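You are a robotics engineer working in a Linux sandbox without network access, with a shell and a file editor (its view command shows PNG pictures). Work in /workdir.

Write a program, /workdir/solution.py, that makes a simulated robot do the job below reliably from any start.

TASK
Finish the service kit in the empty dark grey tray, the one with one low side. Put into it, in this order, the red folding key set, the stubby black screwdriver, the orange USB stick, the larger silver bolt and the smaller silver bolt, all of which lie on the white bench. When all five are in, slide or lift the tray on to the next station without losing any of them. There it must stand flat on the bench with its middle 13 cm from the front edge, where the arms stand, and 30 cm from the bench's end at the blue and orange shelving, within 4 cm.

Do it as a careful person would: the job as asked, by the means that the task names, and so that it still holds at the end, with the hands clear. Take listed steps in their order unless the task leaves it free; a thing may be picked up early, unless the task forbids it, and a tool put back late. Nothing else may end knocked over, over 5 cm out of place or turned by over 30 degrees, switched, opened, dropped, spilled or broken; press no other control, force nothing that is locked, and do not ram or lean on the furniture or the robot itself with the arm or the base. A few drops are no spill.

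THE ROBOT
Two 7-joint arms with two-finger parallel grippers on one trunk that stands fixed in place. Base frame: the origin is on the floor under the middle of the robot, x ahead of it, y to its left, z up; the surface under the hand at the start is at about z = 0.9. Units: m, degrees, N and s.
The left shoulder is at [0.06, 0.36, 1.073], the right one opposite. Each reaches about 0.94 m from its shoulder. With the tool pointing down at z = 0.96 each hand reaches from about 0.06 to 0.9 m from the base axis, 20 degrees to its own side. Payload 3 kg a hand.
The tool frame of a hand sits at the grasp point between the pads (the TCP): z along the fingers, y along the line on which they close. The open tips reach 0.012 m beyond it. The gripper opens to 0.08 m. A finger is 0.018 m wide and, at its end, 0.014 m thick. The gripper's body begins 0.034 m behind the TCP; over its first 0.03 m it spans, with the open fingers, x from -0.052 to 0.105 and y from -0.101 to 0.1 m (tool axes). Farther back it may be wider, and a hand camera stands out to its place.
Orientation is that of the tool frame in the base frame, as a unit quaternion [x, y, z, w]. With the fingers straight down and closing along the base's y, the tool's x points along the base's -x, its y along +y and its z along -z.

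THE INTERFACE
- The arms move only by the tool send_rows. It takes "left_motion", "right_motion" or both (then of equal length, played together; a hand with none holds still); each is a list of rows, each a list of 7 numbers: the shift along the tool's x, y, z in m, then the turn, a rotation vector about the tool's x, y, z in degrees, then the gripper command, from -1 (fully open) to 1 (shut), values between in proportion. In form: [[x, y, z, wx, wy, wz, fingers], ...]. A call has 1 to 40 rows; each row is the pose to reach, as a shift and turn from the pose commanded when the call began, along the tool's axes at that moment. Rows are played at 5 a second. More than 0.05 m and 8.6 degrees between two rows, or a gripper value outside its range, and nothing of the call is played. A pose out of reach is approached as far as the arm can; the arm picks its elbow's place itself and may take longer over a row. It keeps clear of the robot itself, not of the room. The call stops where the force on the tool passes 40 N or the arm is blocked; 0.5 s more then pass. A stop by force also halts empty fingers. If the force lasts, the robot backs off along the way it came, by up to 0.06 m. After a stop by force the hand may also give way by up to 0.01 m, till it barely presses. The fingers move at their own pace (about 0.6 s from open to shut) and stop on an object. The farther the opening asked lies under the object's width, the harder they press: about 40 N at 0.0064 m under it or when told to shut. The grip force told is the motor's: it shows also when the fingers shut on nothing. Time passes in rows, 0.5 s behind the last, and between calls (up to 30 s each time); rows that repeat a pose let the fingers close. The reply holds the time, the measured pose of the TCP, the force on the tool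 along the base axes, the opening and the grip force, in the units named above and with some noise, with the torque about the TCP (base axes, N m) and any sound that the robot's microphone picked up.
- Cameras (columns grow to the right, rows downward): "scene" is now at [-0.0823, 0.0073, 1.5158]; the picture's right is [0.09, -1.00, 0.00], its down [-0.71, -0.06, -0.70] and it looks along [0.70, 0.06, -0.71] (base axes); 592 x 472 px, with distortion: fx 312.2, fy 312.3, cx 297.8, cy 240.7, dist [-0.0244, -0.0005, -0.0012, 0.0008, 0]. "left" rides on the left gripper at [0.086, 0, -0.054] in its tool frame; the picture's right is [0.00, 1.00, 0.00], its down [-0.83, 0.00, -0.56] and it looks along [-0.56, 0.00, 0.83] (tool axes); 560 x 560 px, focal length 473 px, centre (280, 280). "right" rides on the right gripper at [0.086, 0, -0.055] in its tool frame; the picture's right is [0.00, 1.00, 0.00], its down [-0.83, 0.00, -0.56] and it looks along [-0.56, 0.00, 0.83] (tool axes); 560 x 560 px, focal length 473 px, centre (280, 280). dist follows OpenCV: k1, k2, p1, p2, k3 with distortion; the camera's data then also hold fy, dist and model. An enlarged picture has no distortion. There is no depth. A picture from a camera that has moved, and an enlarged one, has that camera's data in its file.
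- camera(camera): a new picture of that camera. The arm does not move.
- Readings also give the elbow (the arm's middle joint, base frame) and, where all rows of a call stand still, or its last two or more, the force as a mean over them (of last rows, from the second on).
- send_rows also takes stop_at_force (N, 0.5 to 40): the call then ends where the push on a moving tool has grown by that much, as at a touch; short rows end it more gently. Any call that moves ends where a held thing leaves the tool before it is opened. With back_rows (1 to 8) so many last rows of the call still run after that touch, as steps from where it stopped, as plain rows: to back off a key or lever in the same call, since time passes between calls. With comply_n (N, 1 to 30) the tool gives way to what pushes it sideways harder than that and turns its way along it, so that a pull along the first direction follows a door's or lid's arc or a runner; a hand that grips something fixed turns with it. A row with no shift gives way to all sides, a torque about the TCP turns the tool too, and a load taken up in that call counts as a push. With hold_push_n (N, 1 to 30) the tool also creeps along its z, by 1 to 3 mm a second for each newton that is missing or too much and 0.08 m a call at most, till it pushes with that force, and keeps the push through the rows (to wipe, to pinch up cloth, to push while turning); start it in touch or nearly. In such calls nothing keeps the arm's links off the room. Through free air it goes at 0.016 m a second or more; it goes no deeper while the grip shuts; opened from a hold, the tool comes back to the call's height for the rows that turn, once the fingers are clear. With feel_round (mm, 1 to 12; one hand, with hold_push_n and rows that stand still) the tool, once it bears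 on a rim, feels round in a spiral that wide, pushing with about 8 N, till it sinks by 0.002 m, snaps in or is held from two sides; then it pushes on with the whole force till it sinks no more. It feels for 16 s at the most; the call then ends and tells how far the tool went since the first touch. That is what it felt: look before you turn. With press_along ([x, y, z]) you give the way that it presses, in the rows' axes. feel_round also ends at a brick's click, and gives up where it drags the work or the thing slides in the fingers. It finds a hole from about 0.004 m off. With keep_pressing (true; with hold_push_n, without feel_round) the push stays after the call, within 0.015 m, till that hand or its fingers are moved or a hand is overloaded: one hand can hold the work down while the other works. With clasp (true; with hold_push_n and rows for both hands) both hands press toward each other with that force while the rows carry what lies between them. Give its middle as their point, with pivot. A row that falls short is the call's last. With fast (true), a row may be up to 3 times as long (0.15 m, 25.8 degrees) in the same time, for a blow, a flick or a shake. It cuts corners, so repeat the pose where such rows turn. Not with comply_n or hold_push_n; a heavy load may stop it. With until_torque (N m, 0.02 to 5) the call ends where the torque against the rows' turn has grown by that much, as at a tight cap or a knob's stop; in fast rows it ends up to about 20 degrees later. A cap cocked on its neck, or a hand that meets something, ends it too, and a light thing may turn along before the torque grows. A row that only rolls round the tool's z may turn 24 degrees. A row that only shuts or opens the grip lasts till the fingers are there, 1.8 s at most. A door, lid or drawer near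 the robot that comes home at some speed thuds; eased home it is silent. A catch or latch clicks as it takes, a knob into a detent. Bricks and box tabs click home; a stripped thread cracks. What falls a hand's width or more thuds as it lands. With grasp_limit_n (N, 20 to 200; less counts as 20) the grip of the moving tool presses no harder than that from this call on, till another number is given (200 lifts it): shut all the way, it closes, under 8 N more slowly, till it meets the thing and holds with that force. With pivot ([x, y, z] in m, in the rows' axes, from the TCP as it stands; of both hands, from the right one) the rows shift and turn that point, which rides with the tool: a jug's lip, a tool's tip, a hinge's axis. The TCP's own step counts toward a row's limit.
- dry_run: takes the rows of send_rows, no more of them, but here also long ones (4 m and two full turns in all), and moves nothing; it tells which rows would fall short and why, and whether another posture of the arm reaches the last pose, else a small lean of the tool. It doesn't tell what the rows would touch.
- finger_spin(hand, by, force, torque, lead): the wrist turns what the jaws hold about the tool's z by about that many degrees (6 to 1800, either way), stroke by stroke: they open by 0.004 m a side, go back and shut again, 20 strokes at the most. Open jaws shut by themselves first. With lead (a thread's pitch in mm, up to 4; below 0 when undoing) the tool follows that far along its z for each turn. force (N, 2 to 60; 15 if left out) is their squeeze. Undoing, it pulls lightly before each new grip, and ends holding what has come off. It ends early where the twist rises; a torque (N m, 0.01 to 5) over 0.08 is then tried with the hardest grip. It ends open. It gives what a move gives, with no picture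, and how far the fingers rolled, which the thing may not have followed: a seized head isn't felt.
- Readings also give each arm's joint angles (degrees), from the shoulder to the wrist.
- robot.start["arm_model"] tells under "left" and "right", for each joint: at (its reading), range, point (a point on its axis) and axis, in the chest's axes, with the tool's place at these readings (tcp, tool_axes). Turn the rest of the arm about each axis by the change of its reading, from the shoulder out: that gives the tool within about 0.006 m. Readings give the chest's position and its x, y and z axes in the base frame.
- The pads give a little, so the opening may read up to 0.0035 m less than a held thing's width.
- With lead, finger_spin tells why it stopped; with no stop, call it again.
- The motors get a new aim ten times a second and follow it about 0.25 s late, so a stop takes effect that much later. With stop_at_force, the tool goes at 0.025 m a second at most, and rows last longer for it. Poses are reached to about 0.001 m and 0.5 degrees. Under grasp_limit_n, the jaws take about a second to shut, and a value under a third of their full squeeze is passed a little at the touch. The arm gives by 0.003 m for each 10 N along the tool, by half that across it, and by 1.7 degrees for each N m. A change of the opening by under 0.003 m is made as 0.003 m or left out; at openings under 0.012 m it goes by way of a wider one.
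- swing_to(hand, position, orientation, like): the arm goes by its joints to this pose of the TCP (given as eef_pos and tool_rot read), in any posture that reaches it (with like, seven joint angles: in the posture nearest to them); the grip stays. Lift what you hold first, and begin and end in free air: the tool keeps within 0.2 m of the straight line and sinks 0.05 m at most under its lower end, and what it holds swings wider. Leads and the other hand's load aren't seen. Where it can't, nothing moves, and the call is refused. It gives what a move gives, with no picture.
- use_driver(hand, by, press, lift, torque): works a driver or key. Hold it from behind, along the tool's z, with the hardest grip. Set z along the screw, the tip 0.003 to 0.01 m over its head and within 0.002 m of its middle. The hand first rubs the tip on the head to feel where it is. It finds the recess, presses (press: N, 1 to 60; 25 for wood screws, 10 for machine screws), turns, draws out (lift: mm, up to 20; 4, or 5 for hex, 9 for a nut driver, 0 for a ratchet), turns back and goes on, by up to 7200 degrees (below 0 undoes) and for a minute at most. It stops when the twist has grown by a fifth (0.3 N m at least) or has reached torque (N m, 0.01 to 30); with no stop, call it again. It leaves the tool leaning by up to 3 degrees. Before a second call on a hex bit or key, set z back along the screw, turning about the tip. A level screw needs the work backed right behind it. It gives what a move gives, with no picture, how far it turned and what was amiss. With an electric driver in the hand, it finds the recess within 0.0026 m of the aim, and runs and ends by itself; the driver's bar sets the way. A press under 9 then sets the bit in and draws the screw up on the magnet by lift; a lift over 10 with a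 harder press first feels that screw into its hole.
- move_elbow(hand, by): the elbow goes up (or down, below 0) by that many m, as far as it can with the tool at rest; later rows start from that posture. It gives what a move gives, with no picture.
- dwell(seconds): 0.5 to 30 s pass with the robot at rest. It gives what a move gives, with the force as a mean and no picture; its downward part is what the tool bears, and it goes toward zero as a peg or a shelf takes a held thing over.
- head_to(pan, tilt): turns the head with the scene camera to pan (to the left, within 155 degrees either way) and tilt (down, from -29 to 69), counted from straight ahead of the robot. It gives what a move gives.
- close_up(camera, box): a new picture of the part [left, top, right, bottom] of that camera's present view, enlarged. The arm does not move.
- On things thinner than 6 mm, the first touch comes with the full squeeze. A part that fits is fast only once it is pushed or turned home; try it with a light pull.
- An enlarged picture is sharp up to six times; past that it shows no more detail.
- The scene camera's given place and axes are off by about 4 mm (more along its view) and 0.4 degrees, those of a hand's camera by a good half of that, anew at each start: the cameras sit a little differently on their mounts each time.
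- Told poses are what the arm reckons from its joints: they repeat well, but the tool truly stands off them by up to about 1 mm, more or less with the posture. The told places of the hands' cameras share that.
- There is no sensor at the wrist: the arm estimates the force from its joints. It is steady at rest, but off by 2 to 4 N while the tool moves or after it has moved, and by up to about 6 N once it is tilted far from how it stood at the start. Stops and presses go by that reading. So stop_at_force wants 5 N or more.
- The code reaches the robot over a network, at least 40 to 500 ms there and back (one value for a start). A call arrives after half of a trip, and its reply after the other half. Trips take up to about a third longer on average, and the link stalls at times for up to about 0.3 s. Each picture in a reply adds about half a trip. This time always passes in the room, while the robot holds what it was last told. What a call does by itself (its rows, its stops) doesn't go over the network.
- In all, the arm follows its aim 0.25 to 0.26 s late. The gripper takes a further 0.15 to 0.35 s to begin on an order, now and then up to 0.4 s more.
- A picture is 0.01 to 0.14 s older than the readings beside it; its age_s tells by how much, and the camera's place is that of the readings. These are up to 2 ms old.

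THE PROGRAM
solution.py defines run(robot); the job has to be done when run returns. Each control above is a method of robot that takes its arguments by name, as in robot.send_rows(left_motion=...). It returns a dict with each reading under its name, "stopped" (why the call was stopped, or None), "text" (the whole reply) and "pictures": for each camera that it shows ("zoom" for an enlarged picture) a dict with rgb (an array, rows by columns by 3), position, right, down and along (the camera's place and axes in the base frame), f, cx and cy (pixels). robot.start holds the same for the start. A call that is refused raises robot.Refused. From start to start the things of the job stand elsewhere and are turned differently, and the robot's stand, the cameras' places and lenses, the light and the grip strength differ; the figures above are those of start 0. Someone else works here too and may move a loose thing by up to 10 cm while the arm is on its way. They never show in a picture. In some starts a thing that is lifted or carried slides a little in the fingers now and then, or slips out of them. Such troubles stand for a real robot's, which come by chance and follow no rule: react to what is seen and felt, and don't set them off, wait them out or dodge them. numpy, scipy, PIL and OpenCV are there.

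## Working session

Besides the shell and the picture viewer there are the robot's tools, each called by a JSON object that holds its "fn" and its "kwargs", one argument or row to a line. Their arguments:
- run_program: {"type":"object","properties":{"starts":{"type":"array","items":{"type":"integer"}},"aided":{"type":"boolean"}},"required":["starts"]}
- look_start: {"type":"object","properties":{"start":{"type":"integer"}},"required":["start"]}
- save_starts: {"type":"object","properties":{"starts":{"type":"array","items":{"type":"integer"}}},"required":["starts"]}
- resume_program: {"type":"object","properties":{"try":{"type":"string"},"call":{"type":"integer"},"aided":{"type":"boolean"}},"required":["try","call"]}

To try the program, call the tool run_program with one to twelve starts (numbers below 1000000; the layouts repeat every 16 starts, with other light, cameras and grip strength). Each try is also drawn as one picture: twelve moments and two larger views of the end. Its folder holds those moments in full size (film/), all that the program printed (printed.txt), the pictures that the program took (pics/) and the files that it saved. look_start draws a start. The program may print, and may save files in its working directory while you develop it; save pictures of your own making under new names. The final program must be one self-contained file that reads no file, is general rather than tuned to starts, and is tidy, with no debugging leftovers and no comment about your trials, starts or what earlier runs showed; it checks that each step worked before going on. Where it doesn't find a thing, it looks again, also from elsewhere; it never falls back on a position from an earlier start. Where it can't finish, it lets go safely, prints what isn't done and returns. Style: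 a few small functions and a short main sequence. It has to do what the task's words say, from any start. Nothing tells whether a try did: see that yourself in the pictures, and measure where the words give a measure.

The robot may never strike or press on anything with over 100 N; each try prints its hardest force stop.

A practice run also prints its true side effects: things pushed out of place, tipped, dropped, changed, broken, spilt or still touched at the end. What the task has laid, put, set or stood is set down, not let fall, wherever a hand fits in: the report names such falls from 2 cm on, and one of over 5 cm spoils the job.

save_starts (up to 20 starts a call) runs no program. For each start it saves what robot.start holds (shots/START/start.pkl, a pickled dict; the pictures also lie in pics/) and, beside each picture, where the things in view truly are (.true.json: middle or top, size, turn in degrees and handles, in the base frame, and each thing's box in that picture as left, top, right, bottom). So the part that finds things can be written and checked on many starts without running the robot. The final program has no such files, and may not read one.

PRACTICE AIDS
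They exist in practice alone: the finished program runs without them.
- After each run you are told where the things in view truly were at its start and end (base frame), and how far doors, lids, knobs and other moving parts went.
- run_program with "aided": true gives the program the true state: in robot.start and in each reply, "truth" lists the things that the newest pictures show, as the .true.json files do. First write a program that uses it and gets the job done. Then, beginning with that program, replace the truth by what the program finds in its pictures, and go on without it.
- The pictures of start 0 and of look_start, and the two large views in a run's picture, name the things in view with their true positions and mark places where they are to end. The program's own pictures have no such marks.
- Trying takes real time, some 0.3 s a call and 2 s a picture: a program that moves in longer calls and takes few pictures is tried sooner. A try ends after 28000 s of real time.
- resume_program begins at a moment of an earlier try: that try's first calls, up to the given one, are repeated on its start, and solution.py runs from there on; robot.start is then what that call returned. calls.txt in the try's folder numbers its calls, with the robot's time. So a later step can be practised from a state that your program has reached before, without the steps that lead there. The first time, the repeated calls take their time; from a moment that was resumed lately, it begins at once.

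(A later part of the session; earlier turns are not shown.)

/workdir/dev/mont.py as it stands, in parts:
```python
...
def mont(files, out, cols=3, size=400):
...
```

{"fn": "run_program", "kwargs": {
  "starts": [208,211,225,235,249,259]
}}

```text
start 208: the program ran to its end; ended at 231 s after 120 calls; force stops 0; side effects: none; picture: runs/018_start208/film.png
truly, at the start (base frame, m): folding key set middle [0.662, -0.235, 0.908], turned -14.0 degrees; catch tray middle [0.489, -0.02, 0.916], turned -10.0 degrees; stubby screwdriver middle [0.517, -0.275, 0.916], turned -158.0 degrees; usb stick middle [0.776, 0.115, 0.904], turned -70.0 degrees; large bolt middle [0.653, -0.122, 0.907], turned -107.0 degrees; small bolt middle [0.561, 0.249, 0.905], turned 98.0 degrees; bench front strip top [0.555, -0.22, 0.9], turned -90.0 degrees; thick folding key middle [0.672, -0.231, 0.912], turned to -0.0 degrees (shut 0.0, open 180.0); middle folding key middle [0.67, -0.238, 0.912], turned to -0.0 degrees (shut 0.0, open 180.0); thin folding key middle [0.668, -0.244, 0.912], turned to -0.0 degrees (shut 0.0, open 180.0); fibreboard offcut middle [0.753, 0.213, 0.903], turned -125.0 degrees; hex key middle [0.82, 0.38, 0.902], turned -110.0 degrees; marker pen middle [0.75, 0.49, 0.909], turned -78.0 degrees; green cube middle [0.8, -0.072, 0.915], turned -100.0 degrees; red cube middle [0.8, -0.025, 0.915], turned -89.0 degrees; fibreboard offcut middle [0.873, 0.161, 0.903], turned -70.0 degrees
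truly, at the end (base frame, m): folding key set middle [0.499, 0.34, 0.91], turned 79.0 degrees; catch tray middle [0.55, 0.331, 0.916], turned -10.0 degrees; stubby screwdriver middle [0.592, 0.324, 0.919], turned -100.0 degrees; usb stick middle [0.544, 0.329, 0.907], turned -100.0 degrees; large bolt middle [0.54, 0.3, 0.909], turned -100.0 degrees; small bolt middle [0.551, 0.368, 0.907], turned 83.0 degrees; bench front strip top [0.555, -0.22, 0.9], turned -90.0 degrees; thin folding key middle [0.508, 0.347, 0.915], turned to -0.0 degrees (shut 0.0, open 180.0); middle folding key middle [0.502, 0.348, 0.915], turned to -0.0 degrees (shut 0.0, open 180.0); thick folding key middle [0.494, 0.35, 0.915], turned to -0.0 degrees (shut 0.0, open 180.0); fibreboard offcut middle [0.753, 0.213, 0.903], turned -125.0 degrees; hex key middle [0.82, 0.38, 0.902], turned -110.0 degrees; marker pen middle [0.75, 0.49, 0.909], turned -78.0 degrees; fibreboard offcut middle [0.873, 0.161, 0.903], turned -70.0 degrees; yellow cube middle [0.8, 0.022, 0.915], turned -102.0 degrees; blue cube middle [0.858, 0.022, 0.915], turned -87.0 degrees
truly, parts that move: thick folding key turns from 0 (shut) to 180 (open) degrees: -0 at the start, -0 to -0 on the way, -0 at the end; middle folding key turns from 0 (shut) to 180 (open) degrees: -0 at the start, -0 to -0 on the way, -0 at the end; thin folding key turns from 0 (shut) to 180 (open) degrees: -0 at the start, -0 to -0 on the way, -0 at the end
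The screwdriver slipped out of the fingers.
The tray is at the station. All five things are in it.

start 211: the program ran to its end; ended at 224 s after 108 calls; force stops 0; side effects: none; picture: runs/018_start211/film.png
truly, at the start (base frame, m): folding key set middle [0.57, -0.347, 0.908], turned -9.0 degrees; catch tray middle [0.507, -0.016, 0.916], turned -141.0 degrees; stubby screwdriver middle [0.539, -0.286, 0.916], turned 178.0 degrees; usb stick middle [0.726, 0.115, 0.904], turned -70.0 degrees; large bolt middle [0.479, -0.204, 0.907], turned -169.0 degrees; bench front strip top [0.505, -0.22, 0.9], turned -90.0 degrees; thick folding key middle [0.579, -0.342, 0.912], turned to -0.0 degrees (shut 0.0, open 180.0); middle folding key middle [0.578, -0.349, 0.912], turned to -0.0 degrees (shut 0.0, open 180.0); thin folding key middle [0.577, -0.355, 0.912], turned to -0.0 degrees (shut 0.0, open 180.0); motor plug middle [0.863, -0.352, 0.96], turned -92.0 degrees; fibreboard offcut middle [0.703, 0.213, 0.903], turned -125.0 degrees; green cube middle [0.75, -0.072, 0.915], turned -100.0 degrees; hex key middle [0.77, 0.38, 0.902], turned -110.0 degrees; marker pen middle [0.7, 0.49, 0.909], turned -78.0 degrees; green cube middle [0.808, -0.072, 0.915], turned -85.0 degrees; red cube middle [0.75, -0.025, 0.915], turned -89.0 degrees
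truly, at the end (base frame, m): folding key set middle [0.546, 0.358, 0.91], turned 129.0 degrees; catch tray middle [0.505, 0.33, 0.916], turned -141.0 degrees; stubby screwdriver middle [0.47, 0.302, 0.919], turned -50.0 degrees; usb stick middle [0.51, 0.328, 0.907], turned -50.0 degrees; large bolt middle [0.488, 0.356, 0.909], turned -50.0 degrees; small bolt middle [0.53, 0.307, 0.907], turned 128.0 degrees; bench front strip top [0.505, -0.22, 0.9], turned -90.0 degrees; thick folding key middle [0.535, 0.361, 0.915], turned to -0.0 degrees (shut 0.0, open 180.0); middle folding key middle [0.541, 0.366, 0.915], turned to -0.0 degrees (shut 0.0, open 180.0); thin folding key middle [0.546, 0.37, 0.915], turned to -0.0 degrees (shut 0.0, open 180.0); fibreboard offcut middle [0.703, 0.213, 0.903], turned -125.0 degrees; marker pen middle [0.7, 0.49, 0.909], turned -78.0 degrees; fibreboard offcut middle [0.823, 0.161, 0.903], turned -70.0 degrees; yellow cube middle [0.75, 0.022, 0.915], turned -102.0 degrees; red cube middle [0.75, -0.025, 0.915], turned -89.0 degrees; blue cube middle [0.808, 0.022, 0.915], turned -87.0 degrees
truly, parts that move: thick folding key turns from 0 (shut) to 180 (open) degrees: -0 at the start, -0 to -0 on the way, -0 at the end; middle folding key turns from 0 (shut) to 180 (open) degrees: -0 at the start, -0 to -0 on the way, -0 at the end; thin folding key turns from 0 (shut) to 180 (open) degrees: -0 at the start, -0 to -0 on the way, -0 at the end; top pedestal drawer slides from 0 (shut) to 455 (open) mm: 0 at the start, 0 to 0 on the way, 0 at the end
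The tray is at the station. All five things are in it.

start 225: the program ran to its end; ended at 271 s after 110 calls; force stops 0; side effects: none; picture: runs/018_start225/film.png
truly, at the start (base frame, m): folding key set middle [0.713, -0.08, 0.908], turned 53.0 degrees; catch tray middle [0.543, 0.032, 0.916], turned 19.0 degrees; stubby screwdriver middle [0.688, -0.32, 0.916], turned -39.0 degrees; usb stick middle [0.826, 0.165, 0.904], turned -70.0 degrees; large bolt middle [0.719, -0.184, 0.907], turned 2.0 degrees; small bolt middle [0.59, 0.299, 0.905], turned 115.0 degrees; bench front strip top [0.605, -0.17, 0.9], turned -90.0 degrees; thin folding key middle [0.724, -0.078, 0.912], turned to -0.0 degrees (shut 0.0, open 180.0); middle folding key middle [0.719, -0.075, 0.912], turned to -0.0 degrees (shut 0.0, open 180.0); thick folding key middle [0.713, -0.07, 0.912], turned to -0.0 degrees (shut 0.0, open 180.0); green cube middle [0.85, -0.022, 0.915], turned -100.0 degrees; fibreboard offcut middle [0.803, 0.263, 0.903], turned -125.0 degrees; red cube middle [0.85, 0.025, 0.915], turned -89.0 degrees; green cube middle [0.908, -0.022, 0.915], turned -85.0 degrees; hex key middle [0.87, 0.43, 0.902], turned -110.0 degrees; marker pen middle [0.8, 0.54, 0.909], turned -78.0 degrees
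truly, at the end (base frame, m): folding key set middle [0.555, 0.36, 0.91], turned 108.0 degrees; catch tray middle [0.602, 0.378, 0.916], turned 18.0 degrees; stubby screwdriver middle [0.645, 0.391, 0.919], turned 108.0 degrees; usb stick middle [0.599, 0.378, 0.907], turned -72.0 degrees; large bolt middle [0.562, 0.406, 0.909], turned 115.0 degrees; small bolt middle [0.608, 0.346, 0.907], turned 109.0 degrees; bench front strip top [0.605, -0.17, 0.9], turned -90.0 degrees; thin folding key middle [0.559, 0.371, 0.915], turned to -0.0 degrees (shut 0.0, open 180.0); middle folding key middle [0.553, 0.369, 0.915], turned to -0.0 degrees (shut 0.0, open 180.0); thick folding key middle [0.546, 0.367, 0.915], turned to -0.0 degrees (shut 0.0, open 180.0); fibreboard offcut middle [0.803, 0.263, 0.903], turned -125.0 degrees; hex key middle [0.87, 0.43, 0.902], turned -110.0 degrees; marker pen middle [0.8, 0.54, 0.909], turned -78.0 degrees; fibreboard offcut middle [0.923, 0.211, 0.903], turned -70.0 degrees; yellow cube middle [0.85, 0.072, 0.915], turned -102.0 degrees; red cube middle [0.85, 0.025, 0.915], turned -89.0 degrees
truly, parts that move: thin folding key turns from 0 (shut) to 180 (open) degrees: -0 at the start, -0 to -0 on the way, -0 at the end; middle folding key turns from 0 (shut) to 180 (open) degrees: -0 at the start, -0 to -0 on the way, -0 at the end; thick folding key turns from 0 (shut) to 180 (open) degrees: -0 at the start, -0 to -0 on the way, -0 at the end
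The larger bolt slipped out of the fingers.
The tray is at the station. All five things are in it.

start 235: the program ran to its end; ended at 252 s after 124 calls; force stops 0; side effects: none; picture: runs/018_start235/film.png
truly, at the start (base frame, m): folding key set middle [0.681, -0.032, 0.908], turned 151.0 degrees; catch tray middle [0.541, 0.194, 0.916], turned -81.0 degrees; stubby screwdriver middle [0.605, -0.28, 0.916], turned -127.0 degrees; usb stick middle [0.776, 0.165, 0.904], turned -70.0 degrees; large bolt middle [0.501, -0.091, 0.907], turned -46.0 degrees; small bolt middle [0.624, 0.43, 0.905], turned 38.0 degrees; bench front strip top [0.555, -0.17, 0.9], turned -90.0 degrees; thick folding key middle [0.671, -0.034, 0.912], turned to -0.0 degrees (shut 0.0, open 180.0); middle folding key middle [0.674, -0.027, 0.912], turned to -0.0 degrees (shut 0.0, open 180.0); thin folding key middle [0.677, -0.022, 0.912], turned to -0.0 degrees (shut 0.0, open 180.0); green cube middle [0.8, -0.022, 0.915], turned -100.0 degrees; fibreboard offcut middle [0.753, 0.263, 0.903], turned -125.0 degrees; marker pen middle [0.75, 0.54, 0.909], turned -78.0 degrees; red cube middle [0.8, 0.025, 0.915], turned -89.0 degrees; hex key middle [0.82, 0.43, 0.902], turned -110.0 degrees; green cube middle [0.858, -0.022, 0.915], turned -85.0 degrees
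truly, at the end (base frame, m): folding key set middle [0.547, 0.432, 0.91], turned -171.0 degrees; catch tray middle [0.552, 0.38, 0.916], turned -81.0 degrees; stubby screwdriver middle [0.561, 0.335, 0.919], turned -171.0 degrees; usb stick middle [0.55, 0.383, 0.907], turned -171.0 degrees; large bolt middle [0.587, 0.388, 0.907], turned 6.0 degrees; small bolt middle [0.519, 0.376, 0.907], turned 10.0 degrees; bench front strip top [0.555, -0.17, 0.9], turned -90.0 degrees; thick folding key middle [0.54, 0.424, 0.915], turned to -0.0 degrees (shut 0.0, open 180.0); middle folding key middle [0.539, 0.432, 0.915], turned to -0.0 degrees (shut 0.0, open 180.0); thin folding key middle [0.538, 0.438, 0.915], turned to -0.0 degrees (shut 0.0, open 180.0); fibreboard offcut middle [0.753, 0.263, 0.903], turned -125.0 degrees; marker pen middle [0.75, 0.54, 0.909], turned -78.0 degrees; hex key middle [0.82, 0.43, 0.902], turned -110.0 degrees; fibreboard offcut middle [0.873, 0.211, 0.903], turned -70.0 degrees; yellow cube middle [0.8, 0.072, 0.915], turned -102.0 degrees; blue cube middle [0.858, 0.072, 0.915], turned -87.0 degrees
truly, parts that move: thick folding key turns from 0 (shut) to 180 (open) degrees: -0 at the start, -0 to -0 on the way, -0 at the end; middle folding key turns from 0 (shut) to 180 (open) degrees: -0 at the start, -0 to -0 on the way, -0 at the end; thin folding key turns from 0 (shut) to 180 (open) degrees: -0 at the start, -0 to -0 on the way, -0 at the end
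The larger bolt slipped out of the fingers.
The tray is at the station. All five things are in it.

start 249: the program ran to its end; ended at 269 s after 123 calls; force stops 0; side effects: none; picture: runs/018_start249/film.png
truly, at the start (base frame, m): folding key set middle [0.547, -0.016, 0.908], turned 66.0 degrees; catch tray middle [0.54, 0.205, 0.916], turned -43.0 degrees; stubby screwdriver middle [0.515, -0.377, 0.916], turned 105.0 degrees; usb stick middle [0.776, 0.115, 0.904], turned -70.0 degrees; large bolt middle [0.647, -0.076, 0.907], turned -144.0 degrees; small bolt middle [0.658, 0.225, 0.905], turned -68.0 degrees; bench front strip top [0.555, -0.22, 0.9], turned -90.0 degrees; thin folding key middle [0.557, -0.011, 0.912], turned to -0.0 degrees (shut 0.0, open 180.0); middle folding key middle [0.552, -0.008, 0.912], turned to -0.0 degrees (shut 0.0, open 180.0); thick folding key middle [0.545, -0.005, 0.912], turned to -0.0 degrees (shut 0.0, open 180.0); green cube middle [0.8, -0.072, 0.915], turned -100.0 degrees; red cube middle [0.8, -0.025, 0.915], turned -89.0 degrees; yellow cube middle [0.8, 0.022, 0.915], turned -102.0 degrees; green cube middle [0.858, -0.072, 0.915], turned -85.0 degrees; yellow cube middle [0.858, -0.025, 0.915], turned -98.0 degrees; fibreboard offcut middle [0.753, 0.213, 0.903], turned -125.0 degrees
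truly, at the end (base frame, m): folding key set middle [0.518, 0.368, 0.91], turned -133.0 degrees; catch tray middle [0.553, 0.33, 0.916], turned -43.0 degrees; stubby screwdriver middle [0.586, 0.3, 0.919], turned -133.0 degrees; usb stick middle [0.549, 0.332, 0.907], turned -133.0 degrees; large bolt middle [0.526, 0.308, 0.909], turned -134.0 degrees; small bolt middle [0.575, 0.36, 0.907], turned 47.0 degrees; bench front strip top [0.555, -0.22, 0.9], turned -90.0 degrees; thick folding key middle [0.516, 0.358, 0.915], turned to -0.0 degrees (shut 0.0, open 180.0); middle folding key middle [0.511, 0.363, 0.915], turned to -0.0 degrees (shut 0.0, open 180.0); thin folding key middle [0.507, 0.367, 0.915], turned to -0.0 degrees (shut 0.0, open 180.0); marker pen middle [0.75, 0.49, 0.909], turned -78.0 degrees; hex key middle [0.82, 0.38, 0.902], turned -110.0 degrees; fibreboard offcut middle [0.753, 0.213, 0.903], turned -125.0 degrees; fibreboard offcut middle [0.873, 0.161, 0.903], turned -70.0 degrees; yellow cube middle [0.8, 0.022, 0.915], turned -102.0 degrees
truly, parts that move: thin folding key turns from 0 (shut) to 180 (open) degrees: -0 at the start, -0 to -0 on the way, -0 at the end; middle folding key turns from 0 (shut) to 180 (open) degrees: -0 at the start, -0 to -0 on the way, -0 at the end; thick folding key turns from 0 (shut) to 180 (open) degrees: -0 at the start, -0 to -0 on the way, -0 at the end
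The tray is at the station. All five things are in it.

start 259: the program ran to its end; ended at 242 s after 106 calls; force stops 0; side effects: large bolt was let fall 4 cm into its place; picture: runs/018_start259/film.png
truly, at the start (base frame, m): folding key set middle [0.57, -0.346, 0.908], turned -9.0 degrees; catch tray middle [0.507, -0.016, 0.916], turned -141.0 degrees; stubby screwdriver middle [0.539, -0.286, 0.916], turned 178.0 degrees; usb stick middle [0.726, 0.115, 0.904], turned -70.0 degrees; large bolt middle [0.479, -0.204, 0.907], turned -169.0 degrees; small bolt middle [0.462, 0.383, 0.905], turned 118.0 degrees; bench front strip top [0.505, -0.22, 0.9], turned -90.0 degrees; thick folding key middle [0.579, -0.342, 0.912], turned to -0.0 degrees (shut 0.0, open 180.0); middle folding key middle [0.578, -0.349, 0.912], turned to -0.0 degrees (shut 0.0, open 180.0); thin folding key middle [0.577, -0.355, 0.912], turned to -0.0 degrees (shut 0.0, open 180.0); motor plug middle [0.863, -0.352, 0.96], turned -92.0 degrees; fibreboard offcut middle [0.703, 0.214, 0.903], turned -125.0 degrees; green cube middle [0.75, -0.072, 0.915], turned -100.0 degrees; belt conveyor middle [0.785, -0.602, 0.941], turned -92.0 degrees; green cube middle [0.808, -0.072, 0.915], turned -85.0 degrees; red cube middle [0.75, -0.025, 0.915], turned -89.0 degrees
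truly, at the end (base frame, m): folding key set middle [0.546, 0.359, 0.91], turned 128.0 degrees; catch tray middle [0.503, 0.33, 0.916], turned -141.0 degrees; stubby screwdriver middle [0.47, 0.302, 0.919], turned -50.0 degrees; usb stick middle [0.51, 0.328, 0.907], turned -51.0 degrees; large bolt middle [0.482, 0.258, 0.913], turned -62.0 degrees; small bolt middle [0.485, 0.361, 0.907], turned 130.0 degrees; bench front strip top [0.505, -0.22, 0.9], turned -90.0 degrees; thick folding key middle [0.536, 0.362, 0.915], turned to -0.0 degrees (shut 0.0, open 180.0); middle folding key middle [0.542, 0.366, 0.915], turned to -0.0 degrees (shut 0.0, open 180.0); thin folding key middle [0.546, 0.37, 0.915], turned to -0.0 degrees (shut 0.0, open 180.0); fibreboard offcut middle [0.703, 0.214, 0.903], turned -125.0 degrees; hex key middle [0.77, 0.38, 0.902], turned -110.0 degrees; marker pen middle [0.7, 0.49, 0.909], turned -78.0 degrees; fibreboard offcut middle [0.823, 0.162, 0.903], turned -70.0 degrees; yellow cube middle [0.75, 0.022, 0.915], turned -102.0 degrees; red cube middle [0.75, -0.025, 0.915], turned -89.0 degrees
truly, parts that move: thick folding key turns from 0 (shut) to 180 (open) degrees: -0 at the start, -0 to -0 on the way, -0 at the end; middle folding key turns from 0 (shut) to 180 (open) degrees: -0 at the start, -0 to -0 on the way, -0 at the end; thin folding key turns from 0 (shut) to 180 (open) degrees: -0 at the start, -0 to -0 on the way, -0 at the end; top pedestal drawer slides from 0 (shut) to 455 (open) mm: 0 at the start, 0 to 0 on the way, 0 at the end
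The larger bolt slipped out of the fingers.
The tray is at the station. All five things are in it.
```

```bash
cd /workdir && ls runs/018_start259 runs/018_start259/film && ls runs/018_start259/pics | grep png | tail -8 && cat dev/mont.py && tail -45 runs/018_start259/calls.txt | cut -c1-220
```

```text
runs/018_start259:
calls.txt
film
film.png
pics
printed.txt
solution.py

runs/018_start259/film:
00_0s.png
01_18s.png
02_40s.png
03_60s.png
04_73s.png
05_98s.png
06_114s.png
07_138s.png
08_157s.png
09_187s.png
10_210s.png
11_242s.png
070_left.png
085_left.png
089_right.png
101_right.png
105_left.png
119_left.png
121_left.png
133_left.png
#!/usr/bin/env python3
import sys
from PIL import Image, ImageDraw
def mont(files, out, cols=3, size=400):
    rows=(len(files)+cols-1)//cols
    im=Image.new('RGB',(cols*size,rows*size))
    for i,f in enumerate(files):
        t=Image.open(f).convert('RGB') if isinstance(f,str) else Image.fromarray(f)
        s=size/max(t.size); t=t.resize((int(t.size[0]*s),int(t.size[1]*s)),Image.LANCZOS)
        if isinstance(f,str): ImageDraw.Draw(t).text((2,2),'/'.join(f.split('/')[-3::2]),fill=(255,0,255))
        im.paste(t,((i%cols)*size,(i//cols)*size))
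    im.save(out)
if __name__=='__main__':
    mont(sys.argv[4:],sys.argv[1],int(sys.argv[2]),int(sys.argv[3]))
62 146.8 s send_rows
63 148.4 s send_rows
64 149.6 s send_rows
65 151.4 s send_rows
66 151.7 s camera
67 156.6 s send_rows
68 159.8 s send_rows
69 160.0 s camera
70 162.7 s send_rows
71 164.1 s send_rows
72 167.5 s send_rows
73 169.1 s send_rows
74 171.6 s send_rows
75 174.6 s send_rows
76 176.9 s send_rows
77 178.5 s send_rows
78 180.3 s send_rows
79 180.6 s camera
80 187.1 s send_rows
81 190.7 s send_rows
82 190.9 s camera
83 193.3 s send_rows
84 194.7 s send_rows
85 198.1 s send_rows
86 199.7 s send_rows
87 202.3 s send_rows
88 206.3 s send_rows
89 210.3 s send_rows
90 211.7 s send_rows
91 213.2 s send_rows
92 214.4 s send_rows
93 216.5 s send_rows
94 216.7 s camera
95 219.4 s send_rows
96 219.7 s camera
97 222.7 s send_rows
98 223.9 s send_rows
99 227.5 s send_rows
100 229.1 s send_rows
101 235.9 s send_rows
102 237.3 s send_rows
103 238.8 s send_rows
104 240.0 s send_rows
105 241.8 s send_rows
106 242.1 s camera
```

View /workdir/runs/018_start259/film.png

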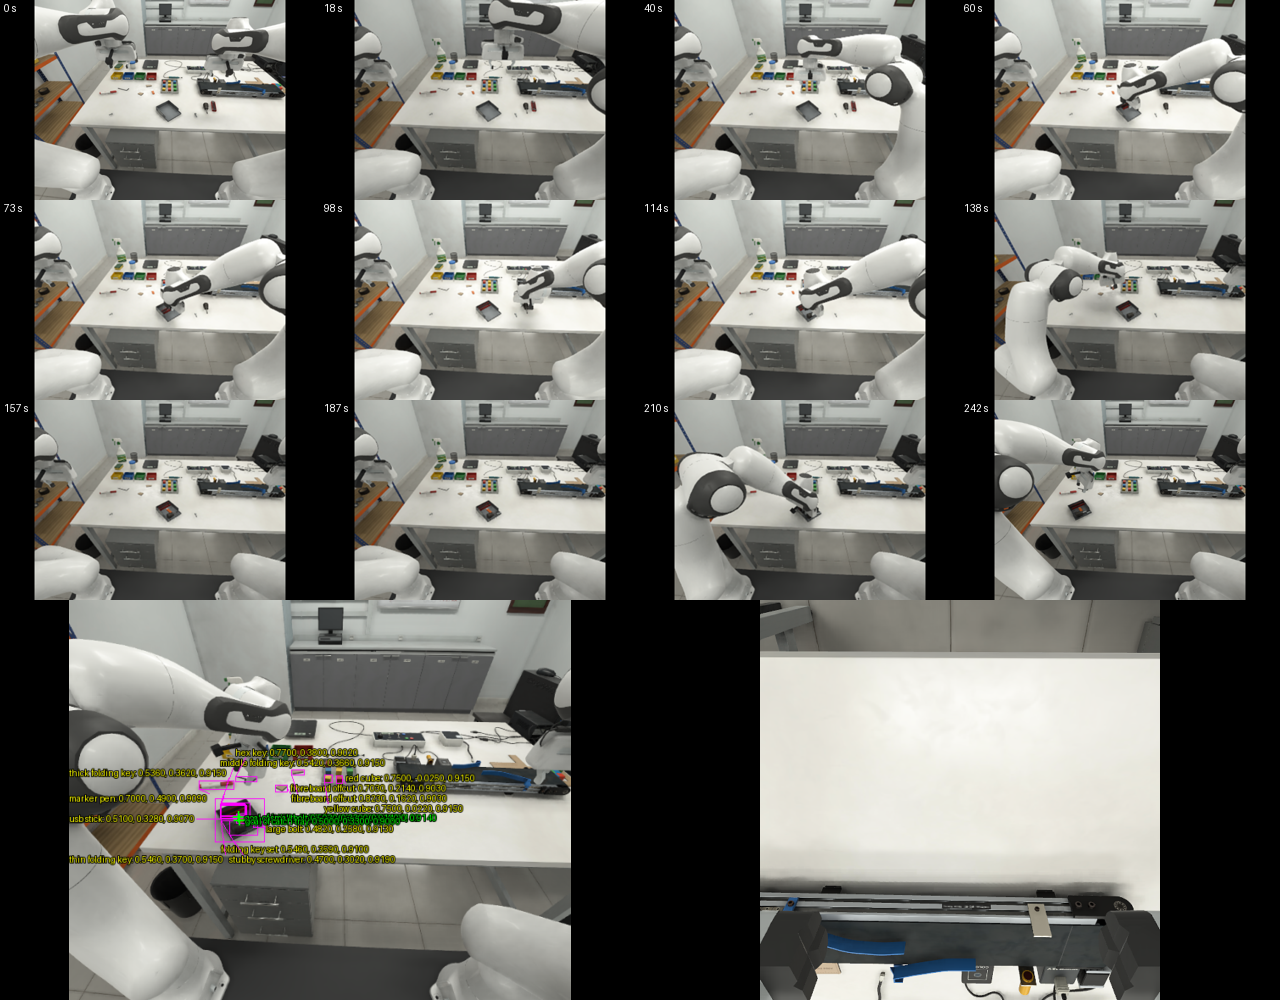

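```bash
cd /workdir && python3 - <<'E'
from PIL import Image
import glob
fs=['runs/018_start259/pics/%s.png'%n for n in ('085_left','101_right','119_left','133_left')]
import sys; sys.path.insert(0,'dev')
from mont import mont
mont(fs,'/tmp/m259.png',2,560)
E
```

```text
(no output)
```

View /tmp/m259.png

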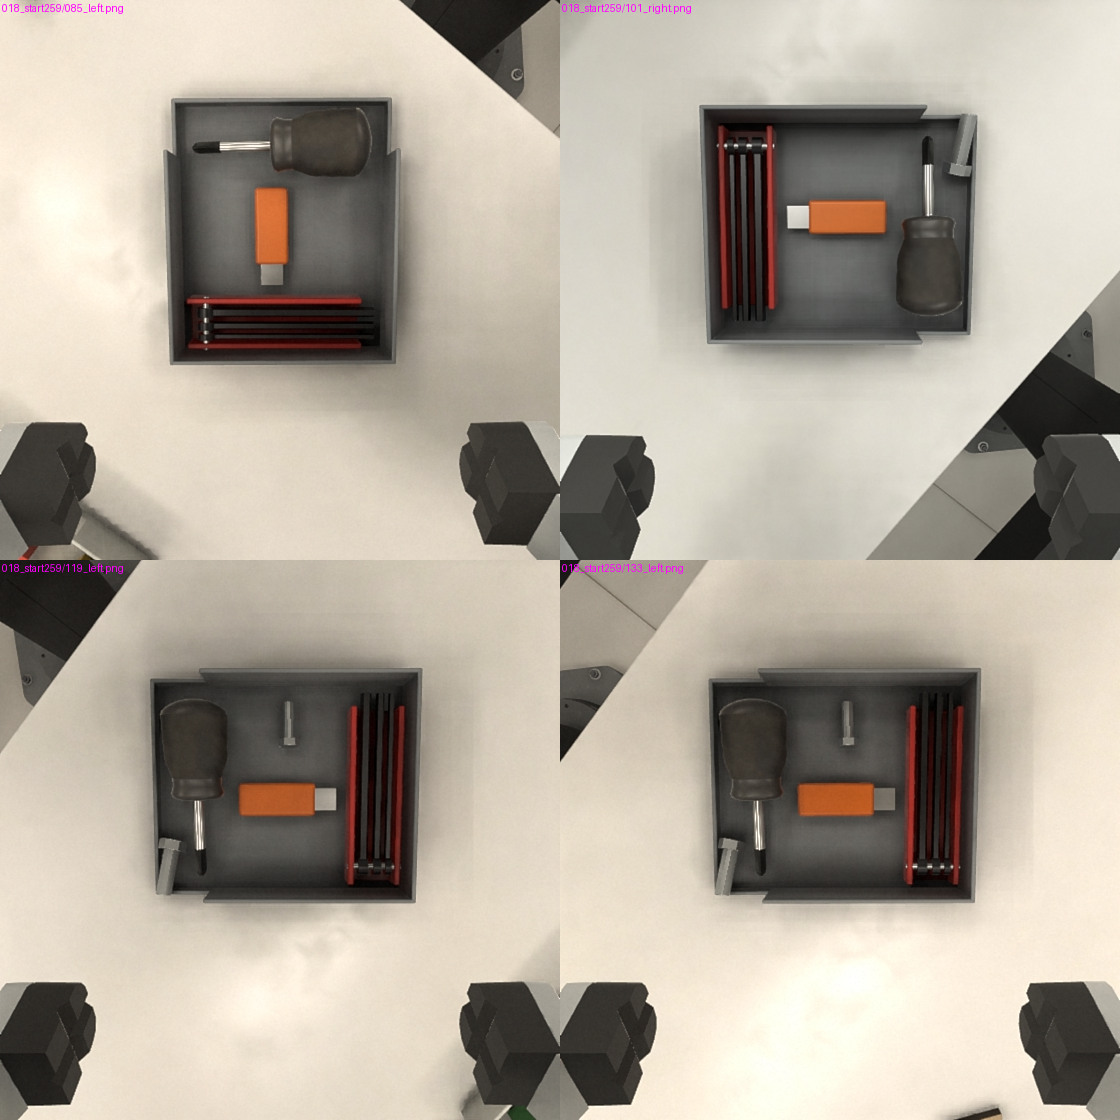

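{"fn": "run_program", "kwargs": {
  "starts": [7008,7025,7042,7063,7080,7097]
}}

```text
start 7008: the program ran to its end; ended at 207 s after 106 calls; force stops 0; side effects: none; picture: runs/019_start7008/film.png
truly, at the start (base frame, m): folding key set middle [0.662, -0.235, 0.908], turned -14.0 degrees; catch tray middle [0.489, -0.02, 0.916], turned -10.0 degrees; stubby screwdriver middle [0.517, -0.275, 0.916], turned -158.0 degrees; usb stick middle [0.776, 0.115, 0.904], turned -70.0 degrees; large bolt middle [0.653, -0.122, 0.907], turned -107.0 degrees; small bolt middle [0.561, 0.249, 0.905], turned 98.0 degrees; bench front strip top [0.555, -0.22, 0.9], turned -90.0 degrees; fibreboard offcut middle [0.753, 0.213, 0.903], turned -125.0 degrees; thin folding key middle [0.668, -0.244, 0.912], turned to -0.0 degrees (shut 0.0, open 180.0); middle folding key middle [0.67, -0.238, 0.912], turned to -0.0 degrees (shut 0.0, open 180.0); thick folding key middle [0.672, -0.231, 0.912], turned to -0.0 degrees (shut 0.0, open 180.0); hex key middle [0.82, 0.38, 0.902], turned -110.0 degrees; fibreboard offcut middle [0.873, 0.161, 0.903], turned -70.0 degrees; marker pen middle [0.75, 0.49, 0.909], turned -78.0 degrees; yellow cube middle [0.8, 0.022, 0.915], turned -102.0 degrees; red cube middle [0.8, -0.025, 0.915], turned -89.0 degrees
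truly, at the end (base frame, m): folding key set middle [0.502, 0.338, 0.91], turned 80.0 degrees; catch tray middle [0.552, 0.331, 0.916], turned -10.0 degrees; stubby screwdriver middle [0.599, 0.323, 0.919], turned -100.0 degrees; usb stick middle [0.55, 0.331, 0.907], turned -100.0 degrees; large bolt middle [0.554, 0.362, 0.909], turned -101.0 degrees; small bolt middle [0.543, 0.3, 0.907], turned 79.0 degrees; bench front strip top [0.555, -0.22, 0.9], turned -90.0 degrees; thin folding key middle [0.511, 0.345, 0.915], turned to -0.0 degrees (shut 0.0, open 180.0); middle folding key middle [0.505, 0.346, 0.915], turned to -0.0 degrees (shut 0.0, open 180.0); thick folding key middle [0.498, 0.348, 0.915], turned to -0.0 degrees (shut 0.0, open 180.0); fibreboard offcut middle [0.753, 0.213, 0.903], turned -125.0 degrees; hex key middle [0.82, 0.38, 0.902], turned -110.0 degrees; marker pen middle [0.75, 0.49, 0.909], turned -78.0 degrees; fibreboard offcut middle [0.873, 0.161, 0.903], turned -70.0 degrees; yellow cube middle [0.8, 0.022, 0.915], turned -102.0 degrees; blue cube middle [0.858, 0.022, 0.915], turned -87.0 degrees
truly, parts that move: thin folding key turns from 0 (shut) to 180 (open) degrees: -0 at the start, -0 to -0 on the way, -0 at the end; middle folding key turns from 0 (shut) to 180 (open) degrees: -0 at the start, -0 to -0 on the way, -0 at the end; thick folding key turns from 0 (shut) to 180 (open) degrees: -0 at the start, -0 to -0 on the way, -0 at the end
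The tray is at the station. All five things are in it.

start 7025: the program ran to its end; ended at 241 s after 110 calls; force stops 0; side effects: none; picture: runs/019_start7025/film.png
truly, at the start (base frame, m): folding key set middle [0.713, -0.08, 0.908], turned 53.0 degrees; catch tray middle [0.543, 0.032, 0.916], turned 19.0 degrees; stubby screwdriver middle [0.688, -0.32, 0.916], turned -39.0 degrees; usb stick middle [0.826, 0.165, 0.904], turned -70.0 degrees; large bolt middle [0.719, -0.184, 0.907], turned 2.0 degrees; small bolt middle [0.59, 0.299, 0.905], turned 115.0 degrees; bench front strip top [0.605, -0.17, 0.9], turned -90.0 degrees; thick folding key middle [0.713, -0.07, 0.912], turned to -0.0 degrees (shut 0.0, open 180.0); middle folding key middle [0.719, -0.075, 0.912], turned to -0.0 degrees (shut 0.0, open 180.0); thin folding key middle [0.724, -0.078, 0.912], turned to -0.0 degrees (shut 0.0, open 180.0); fibreboard offcut middle [0.803, 0.263, 0.903], turned -125.0 degrees; green cube middle [0.85, -0.022, 0.915], turned -100.0 degrees; red cube middle [0.85, 0.025, 0.915], turned -89.0 degrees; green cube middle [0.908, -0.022, 0.915], turned -85.0 degrees; yellow cube middle [0.85, 0.072, 0.915], turned -102.0 degrees
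truly, at the end (base frame, m): folding key set middle [0.554, 0.36, 0.91], turned 108.0 degrees; catch tray middle [0.601, 0.379, 0.916], turned 18.0 degrees; stubby screwdriver middle [0.643, 0.393, 0.919], turned 109.0 degrees; usb stick middle [0.597, 0.38, 0.907], turned -72.0 degrees; large bolt middle [0.586, 0.412, 0.909], turned 108.0 degrees; small bolt middle [0.607, 0.348, 0.907], turned 110.0 degrees; bench front strip top [0.605, -0.17, 0.9], turned -90.0 degrees; thin folding key middle [0.559, 0.37, 0.915], turned to -0.0 degrees (shut 0.0, open 180.0); middle folding key middle [0.553, 0.368, 0.915], turned to -0.0 degrees (shut 0.0, open 180.0); thick folding key middle [0.546, 0.366, 0.915], turned to -0.0 degrees (shut 0.0, open 180.0); fibreboard offcut middle [0.803, 0.263, 0.903], turned -125.0 degrees; marker pen middle [0.8, 0.54, 0.909], turned -78.0 degrees; fibreboard offcut middle [0.923, 0.211, 0.903], turned -70.0 degrees; yellow cube middle [0.85, 0.072, 0.915], turned -102.0 degrees; red cube middle [0.85, 0.025, 0.915], turned -89.0 degrees; blue cube middle [0.908, 0.072, 0.915], turned -87.0 degrees
truly, parts that move: thick folding key turns from 0 (shut) to 180 (open) degrees: -0 at the start, -0 to -0 on the way, -0 at the end; middle folding key turns from 0 (shut) to 180 (open) degrees: -0 at the start, -0 to -0 on the way, -0 at the end; thin folding key turns from 0 (shut) to 180 (open) degrees: -0 at the start, -0 to -0 on the way, -0 at the end
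The tray is at the station. All five things are in it.

start 7042: the program ran to its end; ended at 324 s after 148 calls; force stops 0; side effects: large bolt was let fall 4 cm into its place; picture: runs/019_start7042/film.png
truly, at the start (base frame, m): folding key set middle [0.658, -0.28, 0.908], turned 104.0 degrees; catch tray middle [0.557, 0.124, 0.916], turned 98.0 degrees; stubby screwdriver middle [0.564, -0.288, 0.916], turned 98.0 degrees; usb stick middle [0.826, 0.115, 0.904], turned -70.0 degrees; large bolt middle [0.581, -0.085, 0.907], turned -31.0 degrees; small bolt middle [0.661, 0.057, 0.905], turned 160.0 degrees; bench front strip top [0.605, -0.22, 0.9], turned -90.0 degrees; thick folding key middle [0.65, -0.273, 0.912], turned to -0.0 degrees (shut 0.0, open 180.0); middle folding key middle [0.657, -0.271, 0.912], turned to -0.0 degrees (shut 0.0, open 180.0); thin folding key middle [0.663, -0.27, 0.912], turned to -0.0 degrees (shut 0.0, open 180.0); fibreboard offcut middle [0.803, 0.213, 0.903], turned -125.0 degrees
truly, at the end (base frame, m): folding key set middle [0.567, 0.075, 0.91], turned -173.0 degrees; catch tray middle [0.557, 0.124, 0.916], turned 98.0 degrees; stubby screwdriver middle [0.55, 0.168, 0.919], turned 9.0 degrees; usb stick middle [0.559, 0.121, 0.907], turned 7.0 degrees; large bolt middle [0.601, -0.031, 0.915], turned -16.0 degrees; small bolt middle [0.661, 0.057, 0.905], turned 160.0 degrees; bench front strip top [0.605, -0.22, 0.9], turned -90.0 degrees; thick folding key middle [0.559, 0.068, 0.915], turned to -0.0 degrees (shut 0.0, open 180.0); middle folding key middle [0.558, 0.075, 0.915], turned to -0.0 degrees (shut 0.0, open 180.0); thin folding key middle [0.558, 0.081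, 0.915], turned to -0.0 degrees (shut 0.0, open 180.0); red cube middle [0.85, -0.025, 0.915], turned -89.0 degrees; yellow cube middle [0.85, 0.022, 0.915], turned -102.0 degrees; green cube middle [0.85, -0.072, 0.915], turned -100.0 degrees; yellow cube middle [0.908, -0.025, 0.915], turned -98.0 degrees; blue cube middle [0.908, 0.022, 0.915], turned -87.0 degrees; green cube middle [0.908, -0.072, 0.915], turned -85.0 degrees
truly, parts that move: thick folding key turns from 0 (shut) to 180 (open) degrees: -0 at the start, -0 to -0 on the way, -0 at the end; middle folding key turns from 0 (shut) to 180 (open) degrees: -0 at the start, -0 to -0 on the way, -0 at the end; thin folding key turns from 0 (shut) to 180 (open) degrees: -0 at the start, -0 to -0 on the way, -0 at the end
The larger bolt slipped out of the fingers.
Not done: the larger bolt was lost. Not in the tray: larger bolt, smaller bolt. The tray may not be at the station.

start 7063: the program ran to its end; ended at 260 s after 118 calls; force stops 0; side effects: none; picture: runs/019_start7063/film.png
truly, at the start (base frame, m): folding key set middle [0.63, -0.085, 0.908], turned 174.0 degrees; catch tray middle [0.536, 0.038, 0.916], turned -2.0 degrees; stubby screwdriver middle [0.475, -0.356, 0.916], turned -49.0 degrees; usb stick middle [0.776, 0.165, 0.904], turned -70.0 degrees; large bolt middle [0.654, -0.254, 0.907], turned 136.0 degrees; small bolt middle [0.674, 0.395, 0.905], turned 71.0 degrees; bench front strip top [0.555, -0.17, 0.9], turned -90.0 degrees; thick folding key middle [0.621, -0.09, 0.912], turned to -0.0 degrees (shut 0.0, open 180.0); middle folding key middle [0.621, -0.083, 0.912], turned to -0.0 degrees (shut 0.0, open 180.0); thin folding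 key middle [0.622, -0.077, 0.912], turned to -0.0 degrees (shut 0.0, open 180.0); motor plug middle [0.913, -0.302, 0.96], turned -92.0 degrees; green cube middle [0.8, -0.022, 0.915], turned -100.0 degrees; belt conveyor middle [0.835, -0.552, 0.941], turned -92.0 degrees; fibreboard offcut middle [0.753, 0.264, 0.903], turned -125.0 degrees; red cube middle [0.8, 0.025, 0.915], turned -89.0 degrees; green cube middle [0.858, -0.022, 0.915], turned -85.0 degrees
truly, at the end (base frame, m): folding key set middle [0.502, 0.38, 0.91], turned 89.0 degrees; catch tray middle [0.553, 0.381, 0.916], turned -2.0 degrees; stubby screwdriver middle [0.6, 0.378, 0.919], turned 87.0 degrees; usb stick middle [0.551, 0.383, 0.907], turned -92.0 degrees; large bolt middle [0.55, 0.349, 0.909], turned -91.0 degrees; small bolt middle [0.549, 0.416, 0.907], turned -92.0 degrees; bench front strip top [0.555, -0.17, 0.9], turned -90.0 degrees; thin folding key middle [0.51, 0.389, 0.915], turned to -0.0 degrees (shut 0.0, open 180.0); middle folding key middle [0.504, 0.389, 0.915], turned to -0.0 degrees (shut 0.0, open 180.0); thick folding key middle [0.497, 0.389, 0.915], turned to -0.0 degrees (shut 0.0, open 180.0); fibreboard offcut middle [0.753, 0.264, 0.903], turned -125.0 degrees; hex key middle [0.82, 0.43, 0.902], turned -110.0 degrees; marker pen middle [0.75, 0.54, 0.909], turned -78.0 degrees; fibreboard offcut middle [0.873, 0.212, 0.903], turned -70.0 degrees; yellow cube middle [0.8, 0.072, 0.915], turned -102.0 degrees; blue cube middle [0.858, 0.072, 0.915], turned -87.0 degrees
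truly, parts that move: thick folding key turns from 0 (shut) to 180 (open) degrees: -0 at the start, -0 to -0 on the way, -0 at the end; middle folding key turns from 0 (shut) to 180 (open) degrees: -0 at the start, -0 to -0 on the way, -0 at the end; thin folding key turns from 0 (shut) to 180 (open) degrees: -0 at the start, -0 to -0 on the way, -0 at the end
The tray is at the station. All five things are in it.

start 7080: the program ran to its end; ended at 229 s after 108 calls; force stops 0; side effects: none; picture: runs/019_start7080/film.png
truly, at the start (base frame, m): folding key set middle [0.617, -0.353, 0.908], turned -21.0 degrees; catch tray middle [0.651, -0.019, 0.916], turned 146.0 degrees; stubby screwdriver middle [0.649, -0.454, 0.916], turned 132.0 degrees; usb stick middle [0.776, 0.115, 0.904], turned -70.0 degrees; large bolt middle [0.654, -0.251, 0.907], turned 123.0 degrees; bench front strip top [0.555, -0.22, 0.9], turned -90.0 degrees; thick folding key middle [0.627, -0.35, 0.912], turned to -0.0 degrees (shut 0.0, open 180.0); middle folding key middle [0.625, -0.357, 0.912], turned to -0.0 degrees (shut 0.0, open 180.0); thin folding key middle [0.623, -0.363, 0.912], turned to -0.0 degrees (shut 0.0, open 180.0); fibreboard offcut middle [0.753, 0.213, 0.903], turned -125.0 degrees; yellow cube middle [0.8, 0.022, 0.915], turned -102.0 degrees; red cube middle [0.8, -0.025, 0.915], turned -89.0 degrees; green cube middle [0.8, -0.072, 0.915], turned -100.0 degrees; blue cube middle [0.858, 0.022, 0.915], turned -87.0 degrees
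truly, at the end (base frame, m): folding key set middle [0.588, 0.299, 0.91], turned 57.0 degrees; catch tray middle [0.549, 0.33, 0.916], turned 146.0 degrees; stubby screwdriver middle [0.507, 0.36, 0.919], turned -137.0 degrees; usb stick middle [0.548, 0.329, 0.907], turned -123.0 degrees; large bolt middle [0.533, 0.297, 0.909], turned -123.0 degrees; small bolt middle [0.569, 0.356, 0.907], turned -125.0 degrees; bench front strip top [0.555, -0.22, 0.9], turned -90.0 degrees; middle folding key middle [0.594, 0.305, 0.915], turned to -0.0 degrees (shut 0.0, open 180.0); thick folding key middle [0.588, 0.31, 0.915], turned to -0.0 degrees (shut 0.0, open 180.0); thin folding key middle [0.599, 0.302, 0.915], turned to -0.0 degrees (shut 0.0, open 180.0); fibreboard offcut middle [0.753, 0.213, 0.903], turned -125.0 degrees; hex key middle [0.82, 0.38, 0.902], turned -110.0 degrees; marker pen middle [0.75, 0.49, 0.909], turned -78.0 degrees; fibreboard offcut middle [0.873, 0.161, 0.903], turned -70.0 degrees; yellow cube middle [0.8, 0.022, 0.915], turned -102.0 degrees; blue cube middle [0.858, 0.022, 0.915], turned -87.0 degrees
truly, parts that move: thick folding key turns from 0 (shut) to 180 (open) degrees: -0 at the start, -0 to -0 on the way, -0 at the end; middle folding key turns from 0 (shut) to 180 (open) degrees: -0 at the start, -0 to -0 on the way, -0 at the end; thin folding key turns from 0 (shut) to 180 (open) degrees: -0 at the start, -0 to -0 on the way, -0 at the end
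The tray is at the station. All five things are in it.

start 7097: the program ran to its end; ended at 261 s after 123 calls; force stops 0; side effects: none; picture: runs/019_start7097/film.png
truly, at the start (base frame, m): folding key set middle [0.547, -0.016, 0.908], turned 66.0 degrees; catch tray middle [0.54, 0.205, 0.916], turned -43.0 degrees; stubby screwdriver middle [0.515, -0.377, 0.916], turned 105.0 degrees; usb stick middle [0.776, 0.115, 0.904], turned -70.0 degrees; large bolt middle [0.647, -0.076, 0.907], turned -144.0 degrees; small bolt middle [0.658, 0.225, 0.905], turned -68.0 degrees; bench front strip top [0.555, -0.22, 0.9], turned -90.0 degrees; thin folding key middle [0.557, -0.011, 0.912], turned to -0.0 degrees (shut 0.0, open 180.0); middle folding key middle [0.552, -0.008, 0.912], turned to -0.0 degrees (shut 0.0, open 180.0); thick folding key middle [0.545, -0.005, 0.912], turned to -0.0 degrees (shut 0.0, open 180.0); fibreboard offcut middle [0.753, 0.213, 0.903], turned -125.0 degrees; green cube middle [0.8, -0.072, 0.915], turned -100.0 degrees; red cube middle [0.8, -0.025, 0.915], turned -89.0 degrees; green cube middle [0.858, -0.072, 0.915], turned -85.0 degrees; yellow cube middle [0.8, 0.022, 0.915], turned -102.0 degrees; hex key middle [0.82, 0.38, 0.902], turned -110.0 degrees
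truly, at the end (base frame, m): folding key set middle [0.515, 0.365, 0.91], turned -134.0 degrees; catch tray middle [0.549, 0.328, 0.916], turned -44.0 degrees; stubby screwdriver middle [0.582, 0.298, 0.919], turned -134.0 degrees; usb stick middle [0.547, 0.33, 0.907], turned -133.0 degrees; large bolt middle [0.522, 0.307, 0.909], turned -135.0 degrees; small bolt middle [0.569, 0.356, 0.907], turned 49.0 degrees; bench front strip top [0.555, -0.22, 0.9], turned -90.0 degrees; thick folding key middle [0.514, 0.355, 0.915], turned to -0.0 degrees (shut 0.0, open 180.0); middle folding key middle [0.508, 0.36, 0.915], turned to -0.0 degrees (shut 0.0, open 180.0); thin folding key middle [0.504, 0.364, 0.915], turned to -0.0 degrees (shut 0.0, open 180.0); marker pen middle [0.75, 0.49, 0.909], turned -78.0 degrees; fibreboard offcut middle [0.753, 0.213, 0.903], turned -125.0 degrees; hex key middle [0.82, 0.38, 0.902], turned -110.0 degrees; fibreboard offcut middle [0.873, 0.161, 0.903], turned -70.0 degrees; yellow cube middle [0.8, 0.022, 0.915], turned -102.0 degrees
truly, parts that move: thin folding key turns from 0 (shut) to 180 (open) degrees: -0 at the start, -0 to -0 on the way, -0 at the end; middle folding key turns from 0 (shut) to 180 (open) degrees: -0 at the start, -0 to -0 on the way, -0 at the end; thick folding key turns from 0 (shut) to 180 (open) degrees: -0 at the start, -0 to -0 on the way, -0 at the end
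The tray is at the station. All five things are in it.
```

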